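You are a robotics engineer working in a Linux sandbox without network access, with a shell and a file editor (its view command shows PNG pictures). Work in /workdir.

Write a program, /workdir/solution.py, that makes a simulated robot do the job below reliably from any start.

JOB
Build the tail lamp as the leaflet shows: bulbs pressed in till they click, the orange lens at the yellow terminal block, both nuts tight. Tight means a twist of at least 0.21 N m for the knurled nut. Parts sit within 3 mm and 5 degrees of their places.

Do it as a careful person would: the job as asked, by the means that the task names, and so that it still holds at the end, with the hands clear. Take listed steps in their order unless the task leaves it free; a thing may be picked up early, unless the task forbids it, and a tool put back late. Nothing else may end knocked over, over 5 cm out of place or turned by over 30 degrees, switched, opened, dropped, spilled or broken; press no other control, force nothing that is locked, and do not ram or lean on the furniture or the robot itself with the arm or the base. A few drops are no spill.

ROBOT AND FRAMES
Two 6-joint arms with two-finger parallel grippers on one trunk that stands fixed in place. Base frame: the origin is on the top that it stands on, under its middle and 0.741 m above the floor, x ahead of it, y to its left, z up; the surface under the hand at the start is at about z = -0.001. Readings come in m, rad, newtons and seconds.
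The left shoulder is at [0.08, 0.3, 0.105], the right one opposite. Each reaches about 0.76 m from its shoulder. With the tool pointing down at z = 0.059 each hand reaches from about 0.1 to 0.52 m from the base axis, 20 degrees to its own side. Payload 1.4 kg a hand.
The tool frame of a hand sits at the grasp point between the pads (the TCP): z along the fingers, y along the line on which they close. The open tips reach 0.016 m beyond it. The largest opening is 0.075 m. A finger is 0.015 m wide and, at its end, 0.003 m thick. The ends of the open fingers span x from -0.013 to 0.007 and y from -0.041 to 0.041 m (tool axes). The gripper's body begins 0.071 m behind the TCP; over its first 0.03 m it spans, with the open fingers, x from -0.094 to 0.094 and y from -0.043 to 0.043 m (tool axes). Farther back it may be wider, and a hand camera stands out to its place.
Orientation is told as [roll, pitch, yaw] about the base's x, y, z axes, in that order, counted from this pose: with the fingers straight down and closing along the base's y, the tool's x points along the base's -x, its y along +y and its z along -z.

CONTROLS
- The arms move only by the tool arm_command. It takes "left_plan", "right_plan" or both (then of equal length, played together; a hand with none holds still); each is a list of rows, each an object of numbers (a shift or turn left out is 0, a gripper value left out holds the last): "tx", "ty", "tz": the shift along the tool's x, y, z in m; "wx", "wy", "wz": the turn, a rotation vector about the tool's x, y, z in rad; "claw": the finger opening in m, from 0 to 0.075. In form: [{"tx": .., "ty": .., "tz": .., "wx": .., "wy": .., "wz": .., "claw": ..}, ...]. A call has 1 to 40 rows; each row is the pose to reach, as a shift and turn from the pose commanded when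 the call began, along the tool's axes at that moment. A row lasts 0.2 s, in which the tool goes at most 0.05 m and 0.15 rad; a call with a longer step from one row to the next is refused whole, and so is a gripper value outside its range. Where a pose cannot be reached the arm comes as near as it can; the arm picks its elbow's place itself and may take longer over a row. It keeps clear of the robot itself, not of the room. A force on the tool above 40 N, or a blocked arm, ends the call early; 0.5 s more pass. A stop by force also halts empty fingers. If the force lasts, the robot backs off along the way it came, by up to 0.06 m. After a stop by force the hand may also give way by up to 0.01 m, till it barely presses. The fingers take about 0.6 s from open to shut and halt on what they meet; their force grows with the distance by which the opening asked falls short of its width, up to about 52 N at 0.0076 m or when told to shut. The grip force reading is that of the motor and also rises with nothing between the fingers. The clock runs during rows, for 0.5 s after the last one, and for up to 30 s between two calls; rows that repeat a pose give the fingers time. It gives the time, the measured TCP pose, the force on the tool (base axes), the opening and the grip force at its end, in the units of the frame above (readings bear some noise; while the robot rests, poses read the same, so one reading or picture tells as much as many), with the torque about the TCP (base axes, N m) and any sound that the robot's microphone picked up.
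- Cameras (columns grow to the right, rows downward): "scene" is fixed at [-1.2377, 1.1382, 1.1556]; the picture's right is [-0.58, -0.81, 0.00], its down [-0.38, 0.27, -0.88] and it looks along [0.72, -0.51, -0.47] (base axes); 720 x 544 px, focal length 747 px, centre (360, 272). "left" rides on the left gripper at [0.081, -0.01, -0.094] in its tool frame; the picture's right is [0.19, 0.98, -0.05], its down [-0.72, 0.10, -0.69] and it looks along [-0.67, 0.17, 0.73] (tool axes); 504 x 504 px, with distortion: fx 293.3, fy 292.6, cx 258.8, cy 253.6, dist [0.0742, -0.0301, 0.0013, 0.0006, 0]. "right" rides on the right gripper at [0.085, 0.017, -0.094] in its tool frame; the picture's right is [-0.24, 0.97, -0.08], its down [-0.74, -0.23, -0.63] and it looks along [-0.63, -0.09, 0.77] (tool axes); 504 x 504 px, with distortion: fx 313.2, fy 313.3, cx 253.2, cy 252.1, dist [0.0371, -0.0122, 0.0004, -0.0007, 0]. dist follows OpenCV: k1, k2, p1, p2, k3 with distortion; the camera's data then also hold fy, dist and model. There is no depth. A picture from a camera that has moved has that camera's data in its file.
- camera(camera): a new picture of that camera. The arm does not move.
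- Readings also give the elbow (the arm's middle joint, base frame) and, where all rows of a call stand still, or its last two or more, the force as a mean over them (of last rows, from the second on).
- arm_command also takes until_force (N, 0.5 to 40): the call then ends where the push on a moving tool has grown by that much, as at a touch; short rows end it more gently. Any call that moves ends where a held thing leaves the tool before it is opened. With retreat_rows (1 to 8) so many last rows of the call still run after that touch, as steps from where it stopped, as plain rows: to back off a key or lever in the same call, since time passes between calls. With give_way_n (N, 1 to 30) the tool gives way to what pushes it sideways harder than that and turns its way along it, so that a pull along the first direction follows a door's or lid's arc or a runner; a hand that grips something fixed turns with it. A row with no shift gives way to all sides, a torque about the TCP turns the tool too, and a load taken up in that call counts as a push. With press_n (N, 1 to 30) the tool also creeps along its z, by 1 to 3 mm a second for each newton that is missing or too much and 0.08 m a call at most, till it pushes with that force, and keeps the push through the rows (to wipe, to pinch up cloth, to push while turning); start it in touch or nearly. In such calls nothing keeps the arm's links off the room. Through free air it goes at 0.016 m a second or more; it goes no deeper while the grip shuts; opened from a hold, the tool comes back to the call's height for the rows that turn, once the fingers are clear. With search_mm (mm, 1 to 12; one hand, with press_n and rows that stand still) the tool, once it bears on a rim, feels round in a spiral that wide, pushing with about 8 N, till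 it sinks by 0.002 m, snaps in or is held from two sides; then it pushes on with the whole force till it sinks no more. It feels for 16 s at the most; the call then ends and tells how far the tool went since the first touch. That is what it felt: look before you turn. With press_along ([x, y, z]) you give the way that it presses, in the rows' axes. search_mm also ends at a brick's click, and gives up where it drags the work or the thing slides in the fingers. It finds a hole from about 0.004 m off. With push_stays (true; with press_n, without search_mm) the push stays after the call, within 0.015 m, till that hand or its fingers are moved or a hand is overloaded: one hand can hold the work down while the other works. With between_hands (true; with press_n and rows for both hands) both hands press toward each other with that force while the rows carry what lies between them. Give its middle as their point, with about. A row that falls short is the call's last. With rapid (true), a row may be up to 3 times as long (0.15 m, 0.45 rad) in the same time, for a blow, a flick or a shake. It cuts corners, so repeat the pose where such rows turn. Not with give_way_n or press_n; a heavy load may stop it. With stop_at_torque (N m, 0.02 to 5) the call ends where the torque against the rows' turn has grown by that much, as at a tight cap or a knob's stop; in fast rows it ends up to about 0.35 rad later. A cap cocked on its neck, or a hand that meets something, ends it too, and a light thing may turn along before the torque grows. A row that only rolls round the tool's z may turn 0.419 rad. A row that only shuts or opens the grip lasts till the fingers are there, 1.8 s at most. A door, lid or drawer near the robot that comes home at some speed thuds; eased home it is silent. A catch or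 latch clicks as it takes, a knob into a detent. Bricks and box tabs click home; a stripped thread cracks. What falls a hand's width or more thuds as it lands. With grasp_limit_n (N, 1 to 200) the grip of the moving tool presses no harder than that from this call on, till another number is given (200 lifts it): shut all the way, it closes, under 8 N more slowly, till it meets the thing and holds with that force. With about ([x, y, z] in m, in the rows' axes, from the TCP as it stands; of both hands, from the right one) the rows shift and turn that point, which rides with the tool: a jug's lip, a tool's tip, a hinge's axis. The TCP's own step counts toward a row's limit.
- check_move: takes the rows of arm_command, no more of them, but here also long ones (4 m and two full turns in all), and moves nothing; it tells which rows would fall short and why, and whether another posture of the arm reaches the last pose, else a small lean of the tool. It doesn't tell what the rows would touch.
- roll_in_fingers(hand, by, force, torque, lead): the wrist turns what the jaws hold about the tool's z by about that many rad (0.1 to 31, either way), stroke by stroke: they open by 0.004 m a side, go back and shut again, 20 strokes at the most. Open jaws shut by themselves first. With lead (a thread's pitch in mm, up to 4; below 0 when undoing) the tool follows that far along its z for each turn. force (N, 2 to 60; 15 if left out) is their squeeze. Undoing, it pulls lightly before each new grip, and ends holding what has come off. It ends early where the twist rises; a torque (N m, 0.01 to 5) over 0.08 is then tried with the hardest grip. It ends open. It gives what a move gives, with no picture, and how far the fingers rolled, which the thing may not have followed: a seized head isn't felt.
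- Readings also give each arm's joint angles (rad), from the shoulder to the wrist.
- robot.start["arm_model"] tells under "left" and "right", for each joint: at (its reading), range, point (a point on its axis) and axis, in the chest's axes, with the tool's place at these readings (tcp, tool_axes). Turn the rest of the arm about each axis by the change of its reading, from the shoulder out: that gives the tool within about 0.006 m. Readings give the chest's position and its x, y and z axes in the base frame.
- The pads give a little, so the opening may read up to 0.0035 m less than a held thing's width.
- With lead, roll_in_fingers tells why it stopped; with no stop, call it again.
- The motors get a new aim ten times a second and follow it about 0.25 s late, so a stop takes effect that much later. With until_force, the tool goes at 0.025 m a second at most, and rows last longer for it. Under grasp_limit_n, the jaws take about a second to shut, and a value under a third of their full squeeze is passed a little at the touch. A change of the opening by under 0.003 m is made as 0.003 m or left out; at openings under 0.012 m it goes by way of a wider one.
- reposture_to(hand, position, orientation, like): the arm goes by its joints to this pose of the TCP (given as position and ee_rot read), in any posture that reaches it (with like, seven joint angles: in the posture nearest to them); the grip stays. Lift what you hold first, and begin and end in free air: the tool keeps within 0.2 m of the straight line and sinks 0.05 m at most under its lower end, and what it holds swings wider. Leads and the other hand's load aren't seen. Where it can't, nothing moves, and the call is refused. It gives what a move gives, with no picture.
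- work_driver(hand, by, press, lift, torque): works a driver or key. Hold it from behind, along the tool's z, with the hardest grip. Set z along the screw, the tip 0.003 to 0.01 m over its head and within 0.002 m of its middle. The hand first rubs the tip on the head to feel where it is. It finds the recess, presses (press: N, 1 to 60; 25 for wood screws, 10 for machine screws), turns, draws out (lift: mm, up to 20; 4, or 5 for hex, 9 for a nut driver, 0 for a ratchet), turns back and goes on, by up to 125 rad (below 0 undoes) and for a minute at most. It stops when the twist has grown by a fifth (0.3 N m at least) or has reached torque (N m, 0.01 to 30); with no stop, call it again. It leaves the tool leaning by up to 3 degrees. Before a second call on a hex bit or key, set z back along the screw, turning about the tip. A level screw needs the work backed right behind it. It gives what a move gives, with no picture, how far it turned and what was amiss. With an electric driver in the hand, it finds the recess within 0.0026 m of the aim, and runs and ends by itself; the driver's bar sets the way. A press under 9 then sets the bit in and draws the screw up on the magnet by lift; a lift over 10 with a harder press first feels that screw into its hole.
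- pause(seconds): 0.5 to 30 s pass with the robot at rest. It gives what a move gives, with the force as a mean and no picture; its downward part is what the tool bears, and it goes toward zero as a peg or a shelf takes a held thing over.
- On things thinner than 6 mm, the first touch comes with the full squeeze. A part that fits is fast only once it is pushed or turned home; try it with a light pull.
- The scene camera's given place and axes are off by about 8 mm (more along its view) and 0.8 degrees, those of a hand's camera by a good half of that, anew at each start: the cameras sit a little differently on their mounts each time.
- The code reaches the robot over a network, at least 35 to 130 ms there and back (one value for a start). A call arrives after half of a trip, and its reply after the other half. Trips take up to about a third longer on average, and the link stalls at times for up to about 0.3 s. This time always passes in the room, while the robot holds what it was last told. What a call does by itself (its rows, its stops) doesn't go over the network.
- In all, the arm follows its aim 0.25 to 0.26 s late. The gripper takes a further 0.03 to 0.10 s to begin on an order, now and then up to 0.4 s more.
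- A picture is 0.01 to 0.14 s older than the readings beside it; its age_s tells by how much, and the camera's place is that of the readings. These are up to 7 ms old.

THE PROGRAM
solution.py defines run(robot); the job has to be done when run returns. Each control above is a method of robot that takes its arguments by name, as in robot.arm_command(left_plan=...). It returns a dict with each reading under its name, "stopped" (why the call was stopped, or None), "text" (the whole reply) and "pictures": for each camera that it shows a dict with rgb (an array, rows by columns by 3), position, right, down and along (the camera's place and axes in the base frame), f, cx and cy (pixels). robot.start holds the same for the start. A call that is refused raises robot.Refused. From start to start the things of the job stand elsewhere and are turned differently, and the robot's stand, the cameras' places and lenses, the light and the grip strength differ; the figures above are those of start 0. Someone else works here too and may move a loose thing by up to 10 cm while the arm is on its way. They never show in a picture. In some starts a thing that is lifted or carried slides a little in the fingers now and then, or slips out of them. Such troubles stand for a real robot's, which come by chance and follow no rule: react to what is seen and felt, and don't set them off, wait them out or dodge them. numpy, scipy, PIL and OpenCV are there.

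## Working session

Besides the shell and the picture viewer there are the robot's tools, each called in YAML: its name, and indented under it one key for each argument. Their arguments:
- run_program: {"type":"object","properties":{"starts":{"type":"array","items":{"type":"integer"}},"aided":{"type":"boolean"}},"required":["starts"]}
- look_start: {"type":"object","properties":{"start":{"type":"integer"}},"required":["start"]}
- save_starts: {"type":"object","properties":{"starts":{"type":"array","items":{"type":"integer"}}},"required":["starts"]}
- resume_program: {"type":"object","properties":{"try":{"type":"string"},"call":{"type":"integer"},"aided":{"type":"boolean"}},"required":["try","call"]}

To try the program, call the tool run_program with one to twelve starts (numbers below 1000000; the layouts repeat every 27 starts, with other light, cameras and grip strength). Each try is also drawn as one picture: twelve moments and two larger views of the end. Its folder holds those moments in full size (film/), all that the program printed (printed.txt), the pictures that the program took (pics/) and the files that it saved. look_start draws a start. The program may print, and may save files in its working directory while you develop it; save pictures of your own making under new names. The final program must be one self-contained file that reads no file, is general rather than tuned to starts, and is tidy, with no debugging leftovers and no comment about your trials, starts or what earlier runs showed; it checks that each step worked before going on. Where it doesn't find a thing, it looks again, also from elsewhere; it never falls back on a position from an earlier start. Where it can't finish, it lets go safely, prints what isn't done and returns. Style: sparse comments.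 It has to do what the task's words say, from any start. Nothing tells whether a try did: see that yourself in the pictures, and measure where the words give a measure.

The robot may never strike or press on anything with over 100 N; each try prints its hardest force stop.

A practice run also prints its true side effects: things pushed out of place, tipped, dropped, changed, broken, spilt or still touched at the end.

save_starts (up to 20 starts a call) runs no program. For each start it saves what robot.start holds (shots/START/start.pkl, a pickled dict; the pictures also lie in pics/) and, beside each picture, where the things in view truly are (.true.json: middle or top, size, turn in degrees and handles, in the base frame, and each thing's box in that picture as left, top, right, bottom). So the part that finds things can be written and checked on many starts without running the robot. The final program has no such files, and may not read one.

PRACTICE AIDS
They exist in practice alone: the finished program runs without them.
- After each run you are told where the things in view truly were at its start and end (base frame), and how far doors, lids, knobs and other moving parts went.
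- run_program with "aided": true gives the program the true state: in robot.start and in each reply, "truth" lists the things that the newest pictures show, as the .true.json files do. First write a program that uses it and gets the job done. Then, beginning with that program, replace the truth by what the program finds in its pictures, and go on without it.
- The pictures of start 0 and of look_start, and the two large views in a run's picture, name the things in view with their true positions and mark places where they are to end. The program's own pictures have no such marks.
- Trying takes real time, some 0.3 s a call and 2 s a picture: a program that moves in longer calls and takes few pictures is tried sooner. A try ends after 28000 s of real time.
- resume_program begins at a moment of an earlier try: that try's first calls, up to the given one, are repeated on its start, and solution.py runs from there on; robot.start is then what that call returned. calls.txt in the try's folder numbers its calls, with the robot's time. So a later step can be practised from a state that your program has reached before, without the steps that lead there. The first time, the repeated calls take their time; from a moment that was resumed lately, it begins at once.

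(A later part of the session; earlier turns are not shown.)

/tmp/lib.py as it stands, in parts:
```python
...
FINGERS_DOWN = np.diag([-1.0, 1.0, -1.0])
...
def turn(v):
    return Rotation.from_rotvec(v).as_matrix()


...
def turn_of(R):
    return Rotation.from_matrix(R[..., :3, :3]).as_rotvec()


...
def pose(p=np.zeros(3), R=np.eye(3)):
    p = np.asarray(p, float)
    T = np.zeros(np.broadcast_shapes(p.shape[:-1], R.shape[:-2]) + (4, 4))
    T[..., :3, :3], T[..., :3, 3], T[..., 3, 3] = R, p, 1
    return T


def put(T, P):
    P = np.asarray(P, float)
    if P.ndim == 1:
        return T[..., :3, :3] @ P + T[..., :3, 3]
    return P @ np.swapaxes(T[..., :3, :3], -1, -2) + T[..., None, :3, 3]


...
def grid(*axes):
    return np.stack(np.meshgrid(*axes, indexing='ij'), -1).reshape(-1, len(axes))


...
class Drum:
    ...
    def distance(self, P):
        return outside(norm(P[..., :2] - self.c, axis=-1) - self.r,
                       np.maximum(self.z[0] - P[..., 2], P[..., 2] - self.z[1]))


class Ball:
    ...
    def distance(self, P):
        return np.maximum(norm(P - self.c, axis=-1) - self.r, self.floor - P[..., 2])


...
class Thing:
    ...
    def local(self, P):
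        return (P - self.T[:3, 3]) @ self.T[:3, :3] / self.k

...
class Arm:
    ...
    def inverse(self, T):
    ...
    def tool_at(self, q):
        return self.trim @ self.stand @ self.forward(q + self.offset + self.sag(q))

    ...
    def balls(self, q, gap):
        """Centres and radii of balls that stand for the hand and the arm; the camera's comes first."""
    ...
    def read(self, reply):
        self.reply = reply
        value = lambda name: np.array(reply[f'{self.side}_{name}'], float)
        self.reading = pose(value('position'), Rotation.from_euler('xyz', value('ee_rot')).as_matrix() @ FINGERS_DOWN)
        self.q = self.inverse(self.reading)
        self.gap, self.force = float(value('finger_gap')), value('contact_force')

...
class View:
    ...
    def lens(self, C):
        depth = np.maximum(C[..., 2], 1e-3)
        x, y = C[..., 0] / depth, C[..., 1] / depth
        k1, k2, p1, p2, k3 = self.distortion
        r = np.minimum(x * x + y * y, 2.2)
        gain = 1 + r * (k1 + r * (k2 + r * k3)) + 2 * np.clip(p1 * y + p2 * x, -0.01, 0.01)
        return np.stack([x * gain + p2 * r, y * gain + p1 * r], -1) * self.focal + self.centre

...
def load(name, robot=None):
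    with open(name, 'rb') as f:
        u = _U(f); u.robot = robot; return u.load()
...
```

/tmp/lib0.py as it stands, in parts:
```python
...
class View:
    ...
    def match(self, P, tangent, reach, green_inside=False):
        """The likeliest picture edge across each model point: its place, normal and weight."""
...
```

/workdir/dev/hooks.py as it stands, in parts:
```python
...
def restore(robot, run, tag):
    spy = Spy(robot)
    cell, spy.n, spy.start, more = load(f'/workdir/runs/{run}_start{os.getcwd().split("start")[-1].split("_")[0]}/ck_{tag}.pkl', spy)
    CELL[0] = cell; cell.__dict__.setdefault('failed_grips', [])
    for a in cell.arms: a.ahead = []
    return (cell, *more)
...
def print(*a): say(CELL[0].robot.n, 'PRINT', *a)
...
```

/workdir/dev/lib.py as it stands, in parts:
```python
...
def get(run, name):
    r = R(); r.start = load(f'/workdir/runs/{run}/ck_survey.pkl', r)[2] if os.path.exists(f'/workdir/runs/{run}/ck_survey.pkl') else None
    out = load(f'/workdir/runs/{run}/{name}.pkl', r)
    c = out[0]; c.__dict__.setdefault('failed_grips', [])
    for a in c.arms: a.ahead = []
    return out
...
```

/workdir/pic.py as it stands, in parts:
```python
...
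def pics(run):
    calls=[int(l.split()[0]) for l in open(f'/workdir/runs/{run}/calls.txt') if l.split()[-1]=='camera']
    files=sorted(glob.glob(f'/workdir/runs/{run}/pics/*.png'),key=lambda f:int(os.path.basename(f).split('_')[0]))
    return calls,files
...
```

```bash
cd /workdir && ./sm 039 120 12; grep -n "orange lens" runs/039_start175/log.txt | sed "s/  */ /g; s/trim.*grip/grip/" | cut -c1-190
```

```text
== 039_start175 steps 11 obs 43 cpu 89 rss 475
855 The tail lamp is built.
== 039_start176 steps 11 obs 61 cpu 114 rss 475
106 'stopped in row 5 (right hand): the held thing left the tool
106 Setback: the reflector has slipped.
273 Setback: the bulb is no longer where it was seen.
1089 The tail lamp is built.
== 039_start177 steps 11 obs 98 cpu 140 rss 470
586 Setback: the nut does not get tight.
695 Setback: the nut does not go in.
814 Setback: the nut does not go in.
937 Setback: the nut does not go in.
1152 The tail lamp is built.
== 039_start178 steps 11 obs 30 cpu 89 rss 488
837 The tail lamp is built.
== 039_start179 steps 11 obs 60 cpu 92 rss 465
888 The tail lamp is built.
== 039_start180 steps 12 obs 55 cpu 144 rss 495
104 'stopped in row 5 (right hand): the held thing left the tool
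104 Setback: the right arm was stopped on its way.
204 Setback: the bulb is no longer where it was seen.
247 Setback: the bulb is no longer where it was seen.
296 Setback: the bulb is no longer where it was seen.
652 'stopped in row 5 (right hand): the held thing left the tool
652 Setback: the bezel has slipped.
696 Setback: a pose is out of reach.
741 Setback: the bezel does not sit in its place.
1254 The tail lamp is built.
== 039_start181 steps 11 obs 47 cpu 98 rss 464
857 The tail lamp is built.
== 039_start183 steps 11 obs 41 cpu 91 rss 469
853 The tail lamp is built.
4:89 SEARCH orange lens [array([340.53, 184.72, 16.1 ])] [0.81 0.23 0.2 ] cpu 14
85:328 STEP orange lens -56.0 cpu 48
87:330 GRASP left orange lens [340.53 184.72 16.1 ] [-0.01 0. 1. ] cost 1.2 tilt -5.0 gap 60
88: track grasp orange lens 0.81 credit 0.81 [ 1.12 0.1 -0.21 4.23 -2.47 -22.05]
92:346 observe orange lens [-55.52 -0.27 66.64] ax [-0.25 0.34] yaw 73.77 sup [ 0.72 67. 0.64 84. 0.67 45. 0.65 59. ] grip [ 1.94 0.01 28.88] [0.12 4.57 0.94] H [260.14 152.92]
93:350 observe orange lens [-55.92 -0.68 31.15] ax [1.75 7.45] yaw 71.10 sup [ 0.75 69. 0.78 74. 0.71 41. 0.43 76. ] grip [ 4.4 0.03 28.71] [ 0.48 12.67 3.54] H [260.33 153.44]
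94:353 observe orange lens [-56.65 0.87 49.35] ax [0.36 0.06] yaw 73.58 sup [ 0.8 75. 0.76 93. 0.77 43. 0.48 61. ] grip [ 4.52 0.1 28.6 ] [-0.16 12.86 1.43] H [260.92 153.6 ]
95:357 observe orange lens [-55.84 -1.1 30.91] ax [2.09 8.42] yaw 72.62 sup [ 0.77 78. 0.55 69. 0.7 45. 0.41 74. ] grip [ 7.36 0.15 27.94] [ 0.15 22.08 2.38] H [262.1 153.78]
96:360 observe orange lens [-57.34 -0.31 48.98] ax [0.23 0.49] yaw 72.95 sup [ 0.7 90. 0.45 87. 0.61 45. 0.42 58. ] grip [ 7.7 0.12 27.48] [ 0.02 22.46 2.42] H [263.03 153.86]
97: track check_hold orange lens 0.57 credit 0.57 [ -0.59 0.79 0.01 1.68 45.18 -71.93]
98:364 observe orange lens [-56.13 -0.32 31.18] ax [0.78 2.98] yaw 68.65 sup [ 0.58 81. 0.45 66. 0.71 45. 0.39 65. ] grip [10.31 0.46 25.95] [ 0.79 26.19 6.43] H [263.92 153.94]
99:367 observe orange lens [-57.12 0.37 48.34] ax [1.59 3.94] yaw 66.87 sup [ 0.7 90. 0.33 88. 0.68 46. 0.48 58. ] grip [10.01 0.32 25.61] [ 1.06 30.33 8.68] H [264.33 153.86]
100:371 observe orange lens [-56.99 2.23 27.74] ax [ 0.71 -0.77] yaw 70.22 sup [ 0.75 47. 0.24 32. 0.71 46. 0.32 53. ] grip [ 9.51 0.88 26.51] [-0.59 30.12 5.6 ] H [265. 153.85]
101: track verify orange lens 0.64 credit 0.64 [ 0.07 0.05 0.01 -6.93 -12.16 -3.14]
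102:377 VERIFY orange lens 0.64 [-56.39 0.71 28.53] ax [-0.45 -0.67] yaw 70.34
```

```bash
cd /workdir && cat > crop2.py <<'E'
import sys,glob,cv2,numpy as np
cols,w=int(sys.argv[1]),int(sys.argv[2]); ims=[]
for a in sys.argv[3:]:
    for f in sorted(glob.glob('/workdir/runs/'+a)):
        im=cv2.imread(f); im=cv2.resize(im,(w,round(w*im.shape[0]/im.shape[1])),interpolation=cv2.INTER_AREA)
        cv2.putText(im,f.split('start')[-1][:28],(3,14),0,.5,(0,255,255),1); ims.append(im)
h=max(i.shape[0] for i in ims); ims=[np.vstack([i,np.zeros((h-i.shape[0],w,3),np.uint8)]) for i in ims]
while len(ims)%cols: ims.append(0*ims[0])
cv2.imwrite('/workdir/v/a.jpg',np.vstack([np.hstack(ims[i:i+cols]) for i in range(0,len(ims),cols)]))
E
python3 crop2.py 2 760 '039_start175/o0350*' '039_start175/o0364_obs*' '039_start175/o0371_obs*' '039_start175/o0377*' '039_start175/o039[0-9]_obs*' | head; ls runs/039_start175 | grep "^o03[7-9]\|^o04[0-9]" | tr '\n' ' '
```

```text
o0371_obs_orange_lens.jpg o0377_verify_orange_lens.jpg o0382_grasp_red_lens.jpg o0397_obs_red_lens.jpg o0401_obs_red_lens.jpg o0404_obs_red_lens.jpg o0408_obs_red_lens.jpg o0411_obs_red_lens.jpg o0415_obs_red_lens.jpg o0418_obs_red_lens.jpg o0422_obs_red_lens.jpg o0428_verify_red_lens.jpg o0436_grasp_white_lens.jpg o0451_obs_white_lens.jpg o0455_obs_white_lens.jpg o0461_verify_white_lens.jpg o0466_grasp_bezel.jpg o0482_obs_bezel.jpg o0485_obs_bezel.jpg o0488_obs_bezel.jpg o0492_obs_bezel.jpg o0495_obs_bezel.jpg o0499_obs_bezel.jpg 
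```

View /workdir/v/a.jpg

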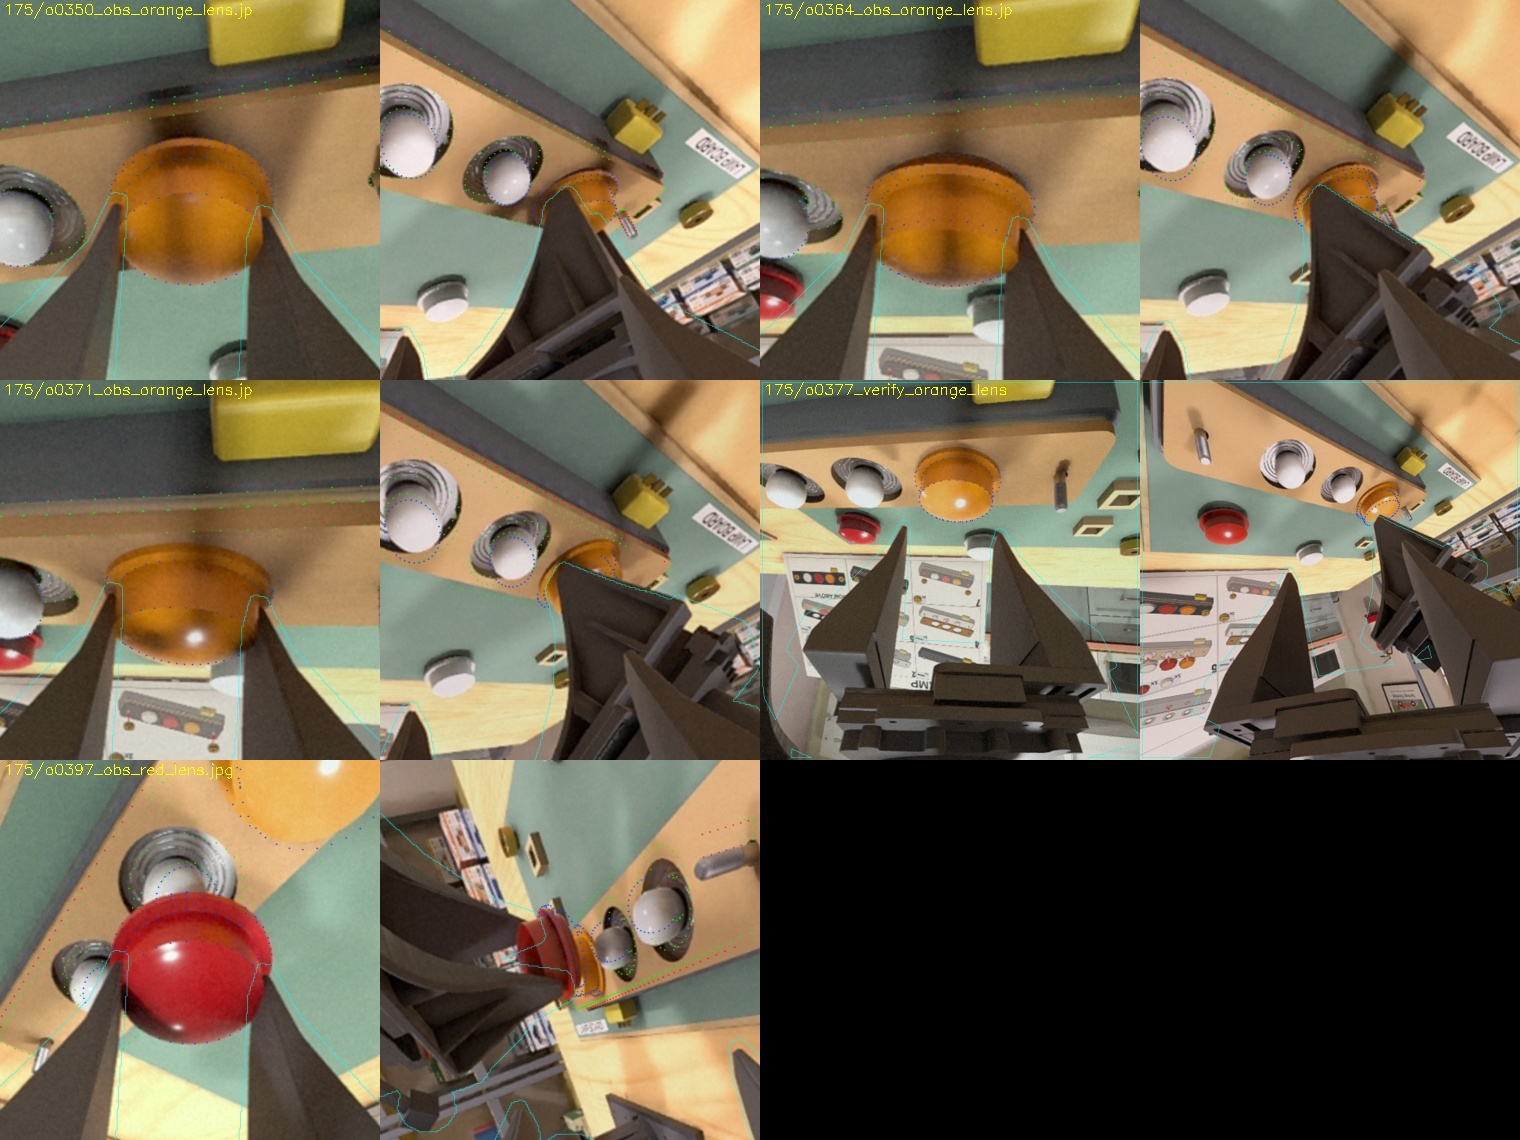

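```bash
cd /workdir && python3 crop2.py 2 760 '039_start175/o0428*' '039_start175/o0461*' '039_start175/o0482_obs*' '039_start175/o0499*'; grep "observe" runs/039_start175/log.txt | sed "s/  */ /g; s/observe//; s/yaw.* H/H/" | cut -c1-90 | awk 'NR>8' | paste - - | cut -c1-200
```

```text
322  gasket [ 0.82 0.14 37.49] ax [-0.42 0.01] H [260.4 153.33]	346  orange lens [-55.52 -0.27 66.64] ax [-0.25 0.34] H [260.14 152.92]
350  orange lens [-55.92 -0.68 31.15] ax [1.75 7.45] H [260.33 153.44]	353  orange lens [-56.65 0.87 49.35] ax [0.36 0.06] H [260.92 153.6 ]
357  orange lens [-55.84 -1.1 30.91] ax [2.09 8.42] H [262.1 153.78]	360  orange lens [-57.34 -0.31 48.98] ax [0.23 0.49] H [263.03 153.86]
364  orange lens [-56.13 -0.32 31.18] ax [0.78 2.98] H [263.92 153.94]	367  orange lens [-57.12 0.37 48.34] ax [1.59 3.94] H [264.33 153.86]
371  orange lens [-56.99 2.23 27.74] ax [ 0.71 -0.77] H [265. 153.85]	397  red lens [-0.04 1.8 64.9 ] ax [-0.82 0.58] H [265.03 154.03]
401  red lens [-1.88 -0.59 32.97] ax [ 0.14 -0.37] H [264.77 153.57]	404  red lens [-0.77 -0.07 48.13] ax [-0.22 0.18] H [264.82 153.31]
408  red lens [-1.59 -0.27 33.11] ax [-0.31 -0.23] H [264.57 153.15]	411  red lens [ 0.89 0.1 48.53] ax [-0.01 0.39] H [264.01 152.83]
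415  red lens [-0.94 0.44 32.98] ax [-0.34 -0.25] H [263.19 152.86]	418  red lens [ 0.71 1.63 48.6 ] ax [ 0.38 -0.24] H [262.32 153.31]
422  red lens [ 0.02 -0.25 28.06] ax [-0.14 0.31] H [261.43 153.25]	451  white lens [55.22 0.64 66.13] ax [ 0.12 -0.32] H [260.46 153.63]
455  white lens [55. -0.87 28.71] ax [0.92 0.17] H [260.2 153.67]	482  bezel [ 1.52 3.54 69.1 ] ax [-5.33 0.08] H [259.85 153.72]
485  bezel [ 3.07 2.96 83.81] ax [-5.57 -0.5 ] H [259.25 154.21]	488  bezel [ 1.63 -3.22 67.92] ax [-1.27 0.61] H [259.43 154.47]
492  bezel [ 0.07 -1.48 58.84] ax [-0.09 -0.46] H [259.06 154.57]	495  bezel [ 0.52 -1.91 72.01] ax [-0.17 0.59] H [259.12 154.78]
499  bezel [ 0.78 -0.1 40.12] ax [-0.17 -0.12] H [259.02 154.66]	526  nut [-111.78 -2.06 70.67] ax [-0.59 0.49] H [259.52 154.19]
530  nut [-112.35 -0.91 55.9 ] ax [-0.91 0.63] H [259.73 154.24]	533  nut [-112.53 0.72 68.72] ax [ 0.61 -0.34] H [259.71 154.17]
537  nut [-111.57 0.46 48.92] ax [ 1.01 -1.29] H [259.73 154.08]	714  nut [112.13 -0.79 66.5 ] ax [1.04 0.16] H [259.65 153.92]
718  nut [112.38 -1.18 54.26] ax [-2.57 1.96] H [259.51 154.31]	721  nut [111.5 1.55 69.36] ax [ 1.76 -3.82] H [259.5 154.12]
725  nut [112.62 -1.23 54.68] ax [-1.8 2.79] H [259.4 154.22]	728  nut [112.32 0.85 71.77] ax [ 2.56 -1.87] H [259.6 154.15]
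732  nut [113.87 -0.48 48.59] ax [-3.28 1.65] H [259.5 154.27]	
```

View /workdir/v/a.jpg

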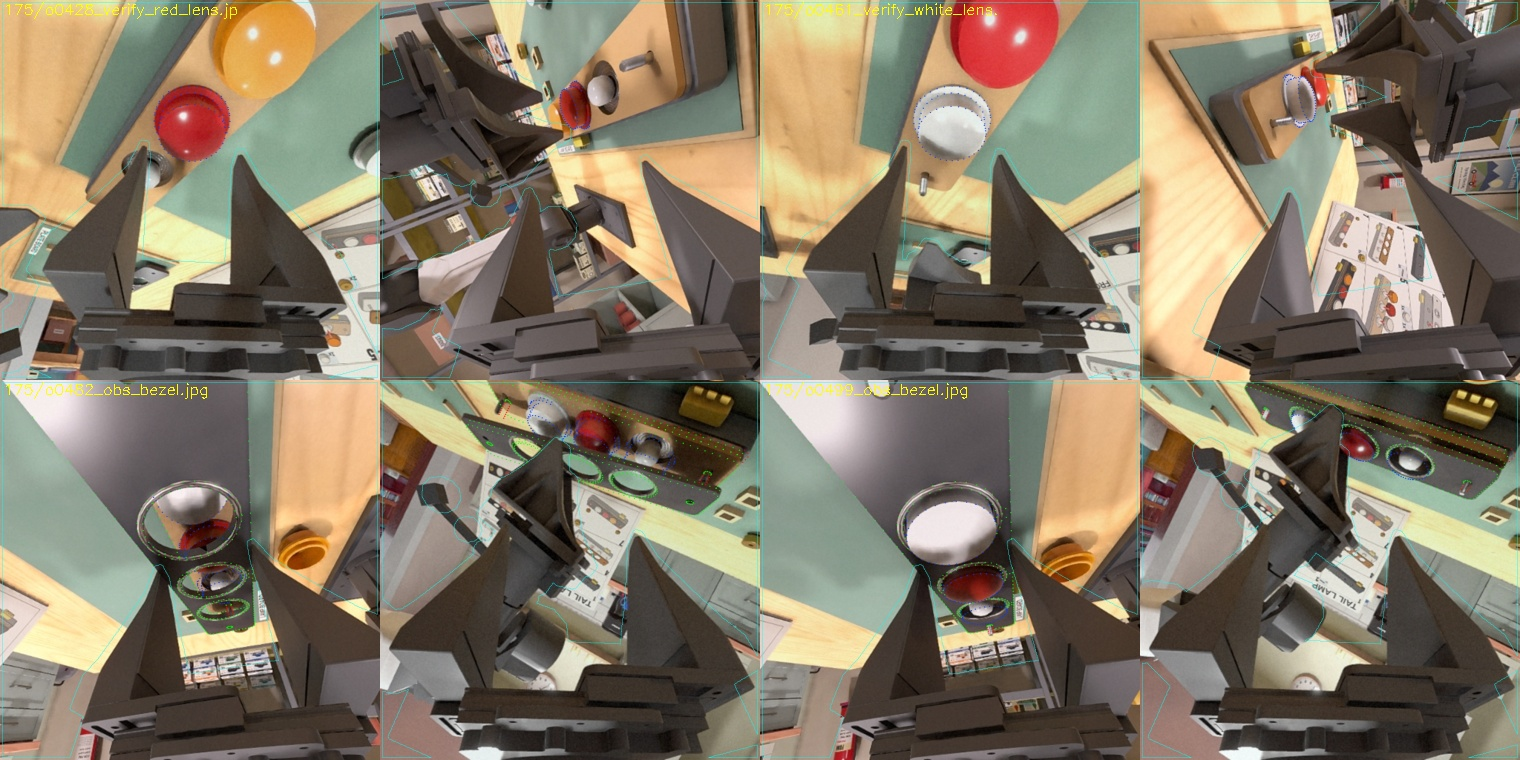

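```bash
cd /workdir && ls runs/039_start175/pics | grep png | awk -F_ '$1>=395 && $1<=483' | tr '\n' ' '; cat crop.py | head -20; sed -n 460,484p runs/039_start175/calls.txt | cut -c1-110
```

```text
395_left.png 396_right.png 398_left.png 399_right.png 402_left.png 403_right.png 406_left.png 407_right.png 410_left.png 411_right.png 416_left.png 417_right.png 422_left.png 429_left.png 437_left.png 438_right.png 441_left.png 442_right.png 444_left.png 445_right.png 448_left.png 449_right.png 451_left.png 452_right.png 455_left.png 456_right.png 458_left.png 459_right.png 463_left.png 464_right.png 469_left.png 470_right.png 478_left.png import cv2, numpy as np, sys, glob
# crop.py cols size pattern[:x0,y0,w] ...
cols, size = int(sys.argv[1]), int(sys.argv[2]); ims=[]
for a in sys.argv[3:]:
    p,*b=a.split(':'); f=sorted(glob.glob('runs/'+p))[0]; im=cv2.imread(f)
    if b: x,y,w=map(int,b[0].split(',')); im=im[y:y+w,x:x+w]
    im=cv2.resize(im,(size,size),interpolation=cv2.INTER_AREA); cv2.putText(im,f[14:],(3,14),0,0.45,(0,255,255),1); ims.append(im)
ims+=[ims[0]*0]*(-len(ims)%cols)
cv2.imwrite('v/a.jpg',np.vstack([np.hstack(ims[i:i+cols]) for i in range(0,len(ims),cols)]))
460 604.9 s camera
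461 604.9 s camera
462 605.3 s check_move
463 610.7 s arm_command
464 611.0 s check_move
465 616.7 s arm_command
466 616.8 s camera
467 618.3 s arm_command
468 619.1 s arm_command
469 620.8 s arm_command
470 621.6 s arm_command
471 623.4 s arm_command
472 625.2 s arm_command
473 626.9 s arm_command
474 627.0 s camera
475 627.2 s check_move
476 627.3 s check_move
477 632.6 s arm_command
478 635.2 s check_move
479 635.4 s check_move
480 642.9 s arm_command
481 643.0 s camera
482 643.1 s camera
483 645.2 s arm_command
484 645.3 s camera
```

```bash
cd /workdir/dev && cat > pics.py <<'E'
import sys,glob,cv2,numpy as np,pickle
# pics.py RUN_start cols size call call ...   (the picture taken at or before that call)
d='/workdir/runs/'+sys.argv[1]; cols,size=int(sys.argv[2]),int(sys.argv[3])
calls=[l.split() for l in open(d+'/calls.txt') if l[0].isdigit()]
cams=[int(c[0]) for c in calls if 'camera' in c]
fs=sorted(glob.glob(d+'/pics/*.png'),key=lambda f:int(f.split('/')[-1].split('_')[0])); fs=[f for f in fs if not f.split('/')[-1].startswith('000')]
if len(fs)!=len(cams): print(len(fs),len(cams))
ims=[]
for a in sys.argv[4:]:
    n,*b=a.split(':'); i=max(j for j,c in enumerate(cams) if c<=int(n)); im=cv2.imread(fs[i])
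    if b: x,y,w=map(int,b[0].split(',')); im=im[y:y+w,x:x+w]
    im=cv2.resize(im,(size,size),interpolation=cv2.INTER_AREA if size<im.shape[0] else cv2.INTER_CUBIC); cv2.putText(im,f'{cams[i]} '+fs[i].split('_')[-1][:-4],(3,14),0,.5,(0,255,255),1); ims.append(im)
ims+=[ims[0]*0]*(-len(ims)%cols)
cv2.imwrite('/workdir/v/a.jpg',np.vstack([np.hstack(ims[i:i+cols]) for i in range(0,len(ims),cols)]))
E
python3 pics.py 039_start175 4 380 396 400 421 427 451 460 461 481
```

```text
(no output)
```

View /workdir/v/a.jpg

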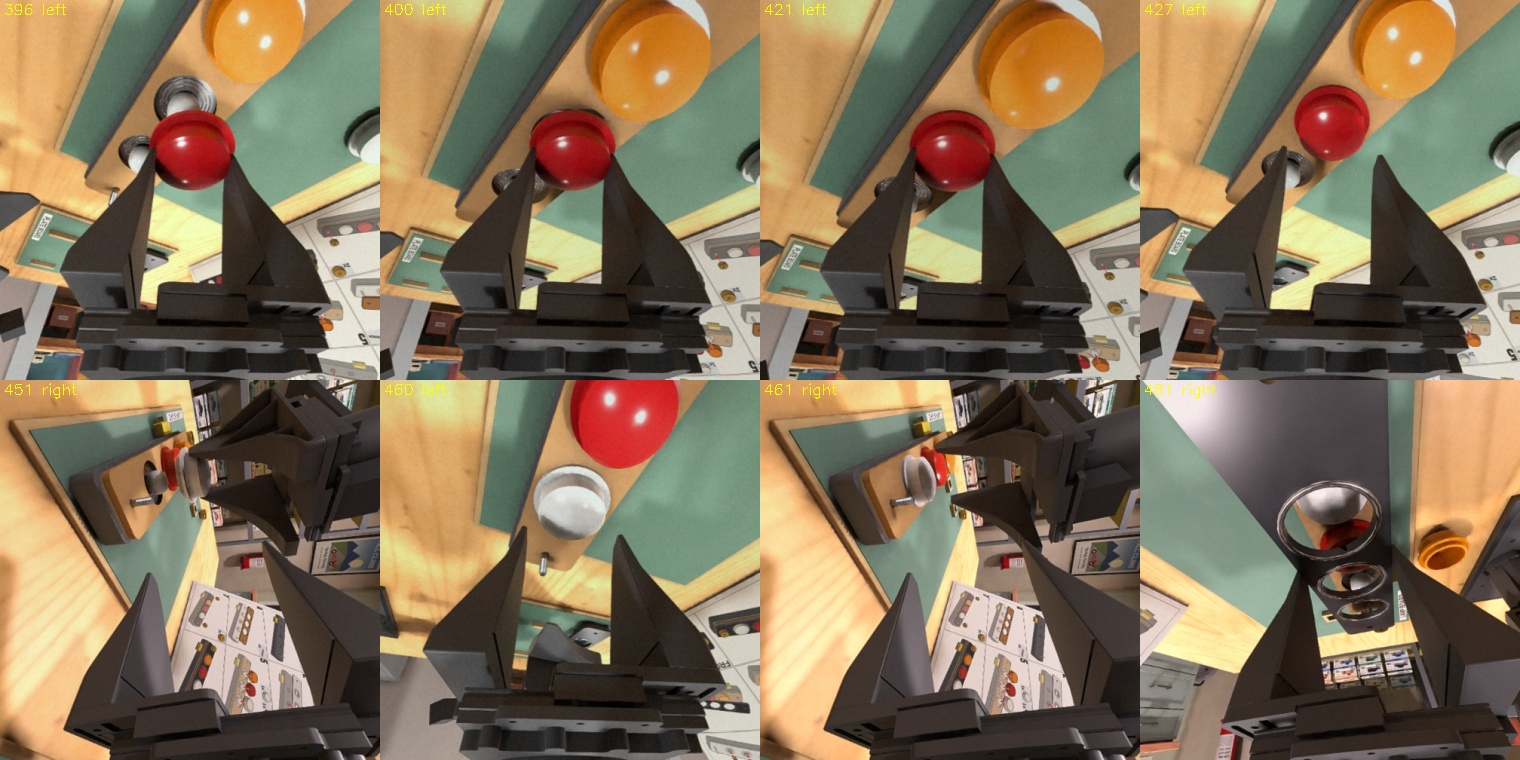

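```bash
cd /workdir/dev && grep -h "heard" ../runs/039_start*/log.txt | sed "s/^[0-9]* //" | cut -c1-140 | sort | uniq -c; grep -H "heard" ../runs/039_start*/log.txt | grep -v "snap\|click" | cut -c9-150; sed -n '/^46[0-9] STEP bezel/,/^499/p' ../runs/039_start175/log.txt | sed 's/  */ /g' | cut -c1-260
cat > t56.py <<'E'
from lib import *
L=pickle.load(open('../runs/039_start175/calls.pkl','rb'))
for n,name,k,r in L:
    if n in(463,473,477,480):
        s='left' if 'left_plan' in k else 'right'
        print(n,s,len(k[s+'_plan']),r[s+'_position'],r[s+'_contact_force'],r.get('heard'))
E
python3 t56.py
```

```text
     24 arm_command {'heard': 'snap'}
461 STEP bezel 0 cpu 63
CHECKPOINT 461 461
463 GRASP right bezel [ 435.27 -270.27 13.49] [0. 0.01 1. ] cost 3.8 tilt -15.0 gap 75
 track grasp bezel 0.89 credit 0.90 [-1.25 0.27 1.18 8.45 -7.36 2.29]
468 settle right 1.0 -> 0.3 in 1 [0.11 0.05 0.05]
470 settle right 1.8 -> 0.8 in 1 [-0.69 -0.12 0.67]
473 LIFT bezel 14.9 [-1.6, -0.5, -3.9] [-0.07, -0.04, 0.0]
CHECKPOINT 480 480
482 observe bezel [ 1.52 3.54 69.1 ] ax [-5.33 0.08] yaw 179.62 sup [ 0.79 304. 0.35 305. 0.57 17. 0.38 62. ] trim [-0.15 -1.37 -0.15 -2.64 2.15 -0.17] grip [-19.15 -0.52 24.27] [-0.9 18.96 0.48] H [259.85 153.72]
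485 observe bezel [ 3.07 2.96 83.81] ax [-5.57 -0.5 ] yaw 179.61 sup [ 0.8 304. 0.81 307. 0.71 13. 0.75 65. ] trim [-0.01 -0.56 0.64 0.33 0.32 2.42] grip [-18.99 -0.42 24.22] [ 0.06 18.89 0.31] H [259.25 154.21]
488 observe bezel [ 1.63 -3.22 67.92] ax [-1.27 0.61] yaw -179.97 sup [ 0.82 304. 0.81 314. 0.75 28. 0.59 63. ] trim [-0.5 -0.07 -0.06 -0.59 1.09 3.11] grip [-19.19 -0.44 24.34] [ 0.12 18.92 0.32] H [259.43 154.47]
492 observe bezel [ 0.07 -1.48 58.84] ax [-0.09 -0.46] yaw -179.94 sup [ 0.83 305. 0.78 305. 0.52 21. 0.75 48. ] trim [-0.49 0.11 0.29 -0.81 -0.52 3.55] grip [-19.07 -0.43 24.54] [ 0.02 19.95 0.32] H [259.06 154.57]
495 observe bezel [ 0.52 -1.91 72.01] ax [-0.17 0.59] yaw -179.73 sup [ 0.82 304. 0.83 310. 0.52 25. 0.57 65. ] trim [-0.69 0.83 0.72 0.76 -2.1 5. ] grip [-18.8 -0.44 24.35] [-0.19 19.89 0.33] H [259.12 154.78]
499 observe bezel [ 0.78 -0.1 40.12] ax [-0.17 -0.12] yaw 179.84 sup [ 0.88 208. 0.81 236. 0.42 8. 0.65 47. ] trim [-0.28 0.47 -0.37 -2.99 -0.99 3.8 ] grip [-18.88 -0.35 24.4 ] [ 0.16 19.65 0.22] H [259.02 154.66]
463 left 24 [0.2196, 0.4941, 0.131] [-2.0, -2.7, -1.7] None
473 right 6 [0.4395, -0.2925, 0.0602] [-1.1, -0.2, -3.4] None
477 right 24 [0.2596, 0.1414, 0.099] [0.1, -0.9, -1.6] None
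480 left 35 [0.1484, 0.2091, 0.1725] [0.7, 1.4, 2.4] None
```

```bash
cd /workdir/dev && cat > t57.py <<'E'
from lib import *
L=pickle.load(open('../runs/039_start175/calls.pkl','rb'))
cell,views,t,_=get('039_start175','d0485_obs'); lens=[x for x in cell.things if x.name=='orange lens'][0]
c0=get('039_start175','ck_480')[0]; print('grip at 480', np.degrees(turn_of(c0.right.grip[:3,:3]@FINGERS_DOWN)), c0.right.grip[:3,3]*1e3)
for (n0,_,_,r0),(n,name,k,r) in zip(L,L[1:]):
    if n in(463,477,480):
        s='left' if 'left_plan' in k else 'right'; arm=getattr(cell,s); arm.read(r0); T0=arm.reading
        print(n,s)
        for i,row in enumerate(k[s+'_plan']):
            T=T0@pose([row[a] for a in('tx','ty','tz')],turn([row[a] for a in('wx','wy','wz')])); q=arm.inverse(T)
            c,rad=arm.balls(q,arm.gap); d=lens.distance(c)-rad
            if s=='right':
                P=put(arm.tool_at(q)@arm.grip,grid(np.arange(-128,129,8),np.arange(-28,29,7),(0,))*cell.k); d=lens.distance(P); c=P
            if d.min()<0.03: print('  ',i,round(d.min()*1e3,1),d.argmin()-len(d),lens.local(c[d.argmin()]).round(),q.round(2))
E
python3 t57.py
```

```text
grip at 480 [ 0.02 14.77 -0.11] [-20.55  -0.25  18.38]
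463 left
477 right
   17 20.6 -1 [46. 13. 21.] [ 0.9   0.73  0.96  1.25  1.39 -0.66]
   18 10.3 -10 [30. 17. 23.] [ 0.95  0.75  0.93  1.25  1.39 -0.61]
   19 3.0 -28 [15. 12. 26.] [ 1.    0.76  0.9   1.25  1.4  -0.56]
   20 1.0 -46 [ 0.  6. 29.] [ 1.05  0.78  0.86  1.26  1.4  -0.51]
   21 2.9 -66 [-2.  3. 31.] [ 1.1   0.79  0.84  1.26  1.4  -0.47]
   22 4.1 -77 [ 0.  5. 31.] [ 1.13  0.8   0.82  1.26  1.41 -0.44]
   23 4.7 -87 [ 3.  2. 32.] [ 1.14  0.81  0.81  1.26  1.41 -0.42]
480 left
```

```bash
cd /workdir/dev && python3 pics.py 039_start175 3 420 474 481 484; cd ..; for s in runs/039_start*; do grep -A2 "LIFT" $s/log.txt | grep "LIFT\|observe" | sed "s/  */ /g; s/yaw.*grip/grip/; s/ H .*//; s/observe [a-z]*//" | sed 's/\(LIFT [a-z]* [0-9.]*\) .*/\1/' | tr '\n' ' ' | sed 's/[0-9]* LIFT/\n/g' | sed "s/^/${s: -3}/" | grep ax | cut -c1-140; done
```

```text
175 reflector 19.7 110  [ 2.31 0.86 78. ] ax [-0.52 0.16] grip [-20.23 -0.36 18.58] [ 0.46 15. 0.02] 
175 gasket 18.9 318  [ 0.91 0.85 77.56] ax [-0.5 -0.1] grip [-19.44 -0.42 18.72] [-0.17 15.41 0.42] 
175 bezel 14.9 482  [ 1.52 3.54 69.1 ] ax [-5.33 0.08] grip [-19.15 -0.52 24.27] [-0.9 18.96 0.48] 
176 reflector 18.8 128  [ 1.78 0.76 81.52] ax [-0.17 0.55] grip [-18. -0.1 22.54] [-0.26 19.9 0.01] 
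176 gasket 18.3 351  [ 2.89 1.34 79.03] ax [-0.67 -0.1 ] grip [-15.85 -0.14 21.37] [-0.03 20.56 0.07] 
176 bezel 17.3 556  [ 1.38 2.39 77.5 ] ax [-0.29 -0.04] grip [-17.79 -0.18 21.33] [-0.27 19.73 0.02] 
177 reflector 18.9 111  [ 0.43 1.51 78.91] ax [-0.01 0.38] grip [-18.78 -0.38 19.41] [-0.88 15.21 0.14] 
177 gasket 19.9 305  [-2.5 1.67 79.33] ax [ 0.3 -0.33] grip [-18.43 -0.16 19.29] [-0.15 14.9 -0.58] 
177 bezel 18.2 448  [ 1.85 -0.79 75.27] ax [-0.98 0.14] grip [-18.59 -0.51 17.2 ] [ 0.6 14.83 0.03] 
178 reflector 19.4 107  [ 1.16 1.46 82.55] ax [0.09 0.55] grip [-16.72 -0.11 21.16] [-1.51 20.08 0.24] 
178 gasket 19.9 276  [ 1.89 0.44 79.1 ] ax [-0.22 0.36] grip [-18.45 -0.06 20.78] [-0.12 19.73 -0.06] 
178 bezel 16.7 417  [ 4.76 0.62 76.84] ax [-0.76 0.03] grip [-16.52 -0.2 19.81] [ 0.55 19.9 -0. ] 
179 reflector 20.5 116  [ 2.55 0.97 73.65] ax [-4.02 0.24] grip [-36.32 -0.15 35.31] [ 0.74 28.36 -0.11] 
179 gasket 19.4 280  [ 1.43 0.86 71.96] ax [-4.57 -0.06] grip [-52.8 0.04 38.52] [ 0.02 24. -0.1 ] 
179 bezel 17.3 454  [ 7.26 -0.94 67.94] ax [-3.02 0.72] grip [-81.85 -0.03 53.37] [ 0.81 26.72 -0.27] 
180 reflector 19.1 126  [-0.14 2.49 80.9 ] ax [0.03 0.4 ] grip [-19.63 -0.1 18.84] [ 0.06 14.68 -0.21] 
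180 gasket 19.3 476  [-1.13 -0.22 78.78] ax [-0.16 0.02] grip [-19.62 0.01 20.03] [ 0.14 14.99 -0.48] 
180 bezel 16.4 678  [-0.13 0.46 76.32] ax [-0.9 -0.29] grip [-19.01 -0.09 19.89] [-0.61 15.02 -0.02] 
180 bezel 16.5 731  [ 1.99 0.36 73.6 ] ax [-3.69 0.54] grip [-17.57 -0.17 20.87] [-0.1 17.98 -0.12] 
181 reflector 20.4 107  [-0.85 2.36 80.9 ] ax [ 0.3 -0.34] grip [ 0.67 0.31 14.01] [-0.13 15.06 -0.03] 
181 gasket 19.1 272  [-1.15 2.24 79.68] ax [ 0.06 -0.01] grip [-17.69 0.23 19.5 ] [ 0.21 14.98 0.27] 
181 bezel 16.9 463  [ 0.72 1.15 73.69] ax [-2.59 0.26] grip [-17.17 0.21 20.49] [-0.04 16.93 0.26] 
183 reflector 19.0 109  [ 1.25 0.83 80.55] ax [-0.01 0.15] grip [-0.2 -0.38 13.51] [-0.33 14.98 0.3 ] 
183 gasket 19.5 275  [ 2.46 0.56 78.36] ax [-0.51 0.38] grip [ 0.58 -0.35 14.11] [-0.06 15.02 -0.14] 
183 bezel 19.1 421  [ 0.89 1.09 76.65] ax [-0.39 0.62] grip [-16.86 -0.39 17.87] [-0.73 15.49 0.18] 
```

View /workdir/v/a.jpg

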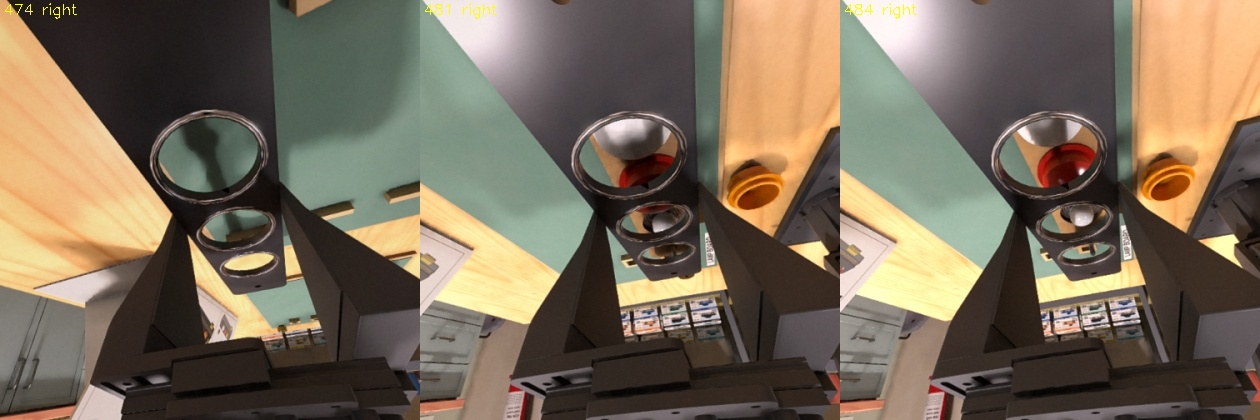

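```bash
cd /workdir/dev && cat > pecks.py <<'E'
import re,glob,sys,numpy as np
np.set_printoptions(precision=2,suppress=True,linewidth=200)
RIM={'reflector':56,'gasket':56,'lens':35,'bezel':59,'nut':56}
S={}
for run in sys.argv[1:]:
  for f in sorted(glob.glob(f'../runs/{run}_start*/log.txt')):
    seq=[]; last=0
    for l in open(f):
        m=re.match(r'(\d+) observe (?:\w+ )?(\w+) \[(.*?)\] ax \[(.*?)\] yaw (\S+)',l)
        if m:
            n=int(m[1]); p=np.array(m[3].split(),float); ax=np.array(m[4].split(),float)
            if m[2] in RIM and n-last==4: seq.append(np.r_[p,ax,(float(m[5])+90)%180-90]); kind=m[2]
            last=n
        elif 'STEP' in l or l.startswith('cpu'):
            if seq: A=np.array(seq); A[:,0]-=x; S.setdefault(kind,[]).append((f[-11:-8],A))
            seq=[]
            if 'STEP' in l: x=float(l.split('cpu')[0].split()[-1])
for k,v in S.items():
    print(k,[len(a) for _,a in v])
    P=np.array([np.r_[a[i,:2],a[i+1,:2]] for _,a in v for i in range(len(a)-2)])
    if len(P)>3: print('  n',len(P),'rms',np.sqrt((P**2).mean(0)),'corr',(P[:,:2]*P[:,2:]).sum(0)/(P[:,:2]**2).sum(0))
    for s,a in v:
        if len(a)>3: print('  ',s,' '.join(f'({r[0]:.1f} {r[1]:.1f} {r[2]:.0f}|{r[3]:.0f} {r[4]:.0f})' for r in a[:7]))
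E
python3 pecks.py 039; cd ..; ./lg 039 177 400 | sed -n '/STEP nut/,$p' | sed 's/trim.*grip/grip/; s/yaw.*sup/sup/; s/\. / /g' | head -22 | cut -c1-180
```

```text
reflector [2, 2, 1, 1, 1, 1, 1, 3]
gasket [1, 4, 1, 2, 1, 1, 1, 1]
   176 (-0.8 1.8 52|2 -1) (-0.6 1.6 53|2 -0) (0.1 2.0 56|-0 -0) (0.4 0.5 38|-0 0)
lens [4, 4, 1, 7, 2, 2, 2, 2, 2, 1, 2, 1, 1, 3, 7, 7, 1, 2, 6, 4, 2, 2, 3, 1]
  n 27 rms [1.11 1.09 0.84 1.07] corr [0.57 0.7 ]
   175 (0.1 -0.7 31|2 7) (0.2 -1.1 31|2 8) (-0.1 -0.3 31|1 3) (-1.0 2.2 28|1 -1)
   175 (-1.9 -0.6 33|0 -0) (-1.6 -0.3 33|-0 -0) (-0.9 0.4 33|-0 -0) (0.0 -0.2 28|-0 0)
   176 (3.0 -0.6 34|-1 0) (1.6 -0.8 34|-1 0) (0.8 -0.5 34|-0 0) (0.3 -1.1 34|0 0) (0.6 -0.9 34|-0 0) (0.2 -1.4 34|-0 0) (-0.1 -0.0 28|-1 -0)
   179 (-1.3 -1.2 34|3 1) (-1.1 -1.0 34|2 1) (-0.4 -1.7 34|0 1) (-0.2 -1.2 34|1 1) (-1.3 -0.7 33|5 3) (-1.3 -0.6 33|5 3) (-0.1 -0.1 29|-0 0)
   180 (1.5 -0.1 34|-0 1) (0.8 1.4 33|-0 -4) (-0.2 -1.4 33|-0 2) (-0.9 -1.7 34|1 1) (-1.2 -1.5 34|0 1) (-1.1 -1.0 34|1 0) (-0.5 -0.9 28|1 1)
   181 (-0.1 -1.7 34|2 3) (-1.2 -1.2 34|0 0) (0.1 -0.8 34|0 1) (-0.3 0.2 34|-0 0) (0.1 -1.2 34|-0 0) (-0.1 -0.2 29|-0 -0)
   181 (-1.4 -0.8 33|2 3) (-0.6 -0.6 33|2 1) (0.9 -1.2 34|-0 1) (-0.2 -0.5 28|0 0)
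bezel [2, 2, 1, 3, 1, 3, 1, 1, 2]
nut [2, 3, 4, 4, 1, 12, 12, 12, 1, 1, 2, 7, 6, 1, 7, 1, 6, 1, 6]
  n 57 rms [1.06 1.25 1.09 1.09] corr [0.31 0.52]
   176 (1.6 0.0 56|-0 0) (3.0 0.7 54|-2 -0) (2.0 -0.2 55|-1 -0) (0.2 0.6 49|2 2)
   176 (0.3 1.4 54|-2 -2) (-1.2 0.7 54|-2 -1) (0.3 -1.2 54|-2 -1) (1.8 0.3 48|-1 -0)
   177 (-0.3 -0.9 58|2 1) (-1.4 0.5 59|2 1) (-0.3 0.0 60|0 -0) (1.6 -1.1 60|0 2) (0.5 0.4 60|-0 -1) (-0.6 0.3 60|-0 -0) (1.0 -1.0 60|0 -0)
   177 (-0.5 -1.0 58|0 0) (0.6 -1.5 58|-1 2) (-0.4 -0.4 59|0 -0) (1.4 -0.1 60|0 -0) (-0.4 0.1 59|-0 -1) (-0.3 1.0 58|1 -1) (1.5 -0.5 59|-1 1)
   177 (-1.7 -0.6 58|1 1) (0.8 0.3 58|1 1) (0.1 -1.5 58|1 1) (0.8 -0.7 58|0 -0) (-0.8 -0.6 57|-1 1) (-0.1 1.1 58|1 -0) (-0.2 -0.3 58|2 1)
   179 (0.2 -2.7 56|1 3) (0.4 -2.5 56|-0 1) (0.1 -1.5 56|-0 0) (0.3 -1.5 56|0 0) (0.5 -1.7 56|-0 1) (-0.6 -1.3 55|3 -2) (-0.9 1.1 48|1 -3)
   179 (-0.8 -1.2 56|-1 2) (-0.7 0.5 55|-2 -3) (-1.4 -1.2 55|-1 -1) (-1.4 -0.6 56|0 0) (-1.2 -0.1 56|-0 -0) (1.0 0.8 48|-0 0)
   180 (3.1 -3.3 55|-4 1) (1.0 -2.3 55|-3 1) (0.0 -2.6 54|-3 2) (-0.7 -1.3 54|-2 0) (-0.8 -1.4 54|-2 -0) (-2.6 -0.3 56|3 -3) (1.0 -0.4 48|-1 -1)
   181 (0.5 -2.3 55|-3 1) (-1.7 -0.3 56|-0 -0) (-1.6 -2.5 56|-0 -0) (-1.6 -1.0 56|-0 -0) (-1.7 -1.0 56|-0 -0) (-0.1 0.9 48|-0 -0)
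   183 (-0.5 -1.0 55|-3 -1) (0.9 -0.6 54|-3 -2) (0.2 -0.8 54|-2 -0) (-0.4 -0.9 54|-2 -1) (0.2 0.8 55|-2 -1) (2.4 1.1 48|-1 1)
458 STEP nut -112.0 cpu 62
460 GRASP left nut [269.38 369.91 13.07] [0.03 0.02 1 ] cost 1.9 tilt 0.0 gap 42
 track grasp nut 0.74 credit 0.74 [ 2.06 -0.58 -0.44 -5.06 5.68 0.38]
480 observe nut [-111.87 -2.35 71.05] ax [-1.39 2.3 ] sup [ 0.69 32 0.56 5 0.6 66 0.35 40 ] grip [ 0.92 -0.9 19.12] [2.14 0.12 0.05] H [274.6 121.
484 observe nut [-112.65 0.15 48.41] ax [2 1.82] sup [ 0.78 33 0.64 7 0.55 58 0.3 33 ] grip [ 1.06 -0.13 20.07] [2.38 2.88 0.35] H [274.72 120.9
498 TURN 48.2 32 False 9
505 TURN 47.9 32 False 5
512 TURN 47.2 32 False 7
519 TURN 46.5 32 False 6
527 TURN 46.4 32 False 7
535 TURN 47.5 32 False 6
542 TURN 47.1 32 False 7
549 TURN 46.5 32 False 13
556 TURN 46.0 32 False 21
563 TURN 45.5 32 False 20
570 TURN 45.8 32 False 16
577 TURN 45.5 32 False 6
584 TURN 45.3 32 False 9
586 PRINT Setback: the nut does not get tight.
589 STEP nut -112.0 cpu 70
591 GRASP left nut [356.28 342.56 13.37] [0.02 0 1 ] cost 2.0 tilt 0.0 gap 42
 track grasp nut 0.78 credit 0.78 [ 0.54 0.74 -1.13 -31.04 -17.04 54.33]
```

```bash
cd /workdir && ./lg 039 177 400 | sed -n '/^937 PRINT/,$p' | grep -v "observe\|track\|settle" | cut -c1-150 | head -24; cd dev; python3 pics.py 039_start177 4 380 492 493 564 565
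```

```text
937 PRINT Setback: the nut does not go in.
949 STEP nut -112.0 cpu 126
955 SEARCH nut [array([281.55, 232.53, 55.12])] [0.74 0.72 0.67] cpu 126
955 GRASP left nut [281.55 232.53 55.12] [0.03 0.01 1. ] cost 2.6 tilt 0.0 gap 42
979 TURN 42.7 32 True 24 26 35 40 49
984 VERIFY nut 0.74 [-112.29 0.02 42.86] ax [-0.35 0.28] yaw -0.00
984 STEP nut 112.0 cpu 129
992 SEARCH nut [array([350.27, 365.06, 13.59])] [0.72 0.71 0.23] cpu 130
992 GRASP left nut [350.27 365.06 13.59] [ 0.02 -0.01 1. ] cost 2.2 tilt 0.0 gap 42
1029 TURN 48.4 31 False 13
1037 TURN 47.8 31 False 9
1045 TURN 47.2 31 False 9
1053 TURN 46.6 31 False 7
1060 TURN 46.2 31 False 9
1068 TURN 45.3 31 False 3
1076 TURN 44.6 31 False 12
1113 TURN 44.1 31 False 7 6 8 6 9 9 8 10 8 9 6 8 9 8 7 10 7 10 6 9 12 7 8 8 6 2 5 9 7 5 10
1143 TURN 43.2 31 True 7 8 6 10 8 10 5 9 8 7 8 10 6 5 8 8 19 27 31 34 19 36 48
1148 VERIFY nut 0.69 [111.53 0.13 42.64] ax [-0.2 0.05] yaw 0.02
1152 PRINT The tail lamp is built.
cpu 140 rss 470
```

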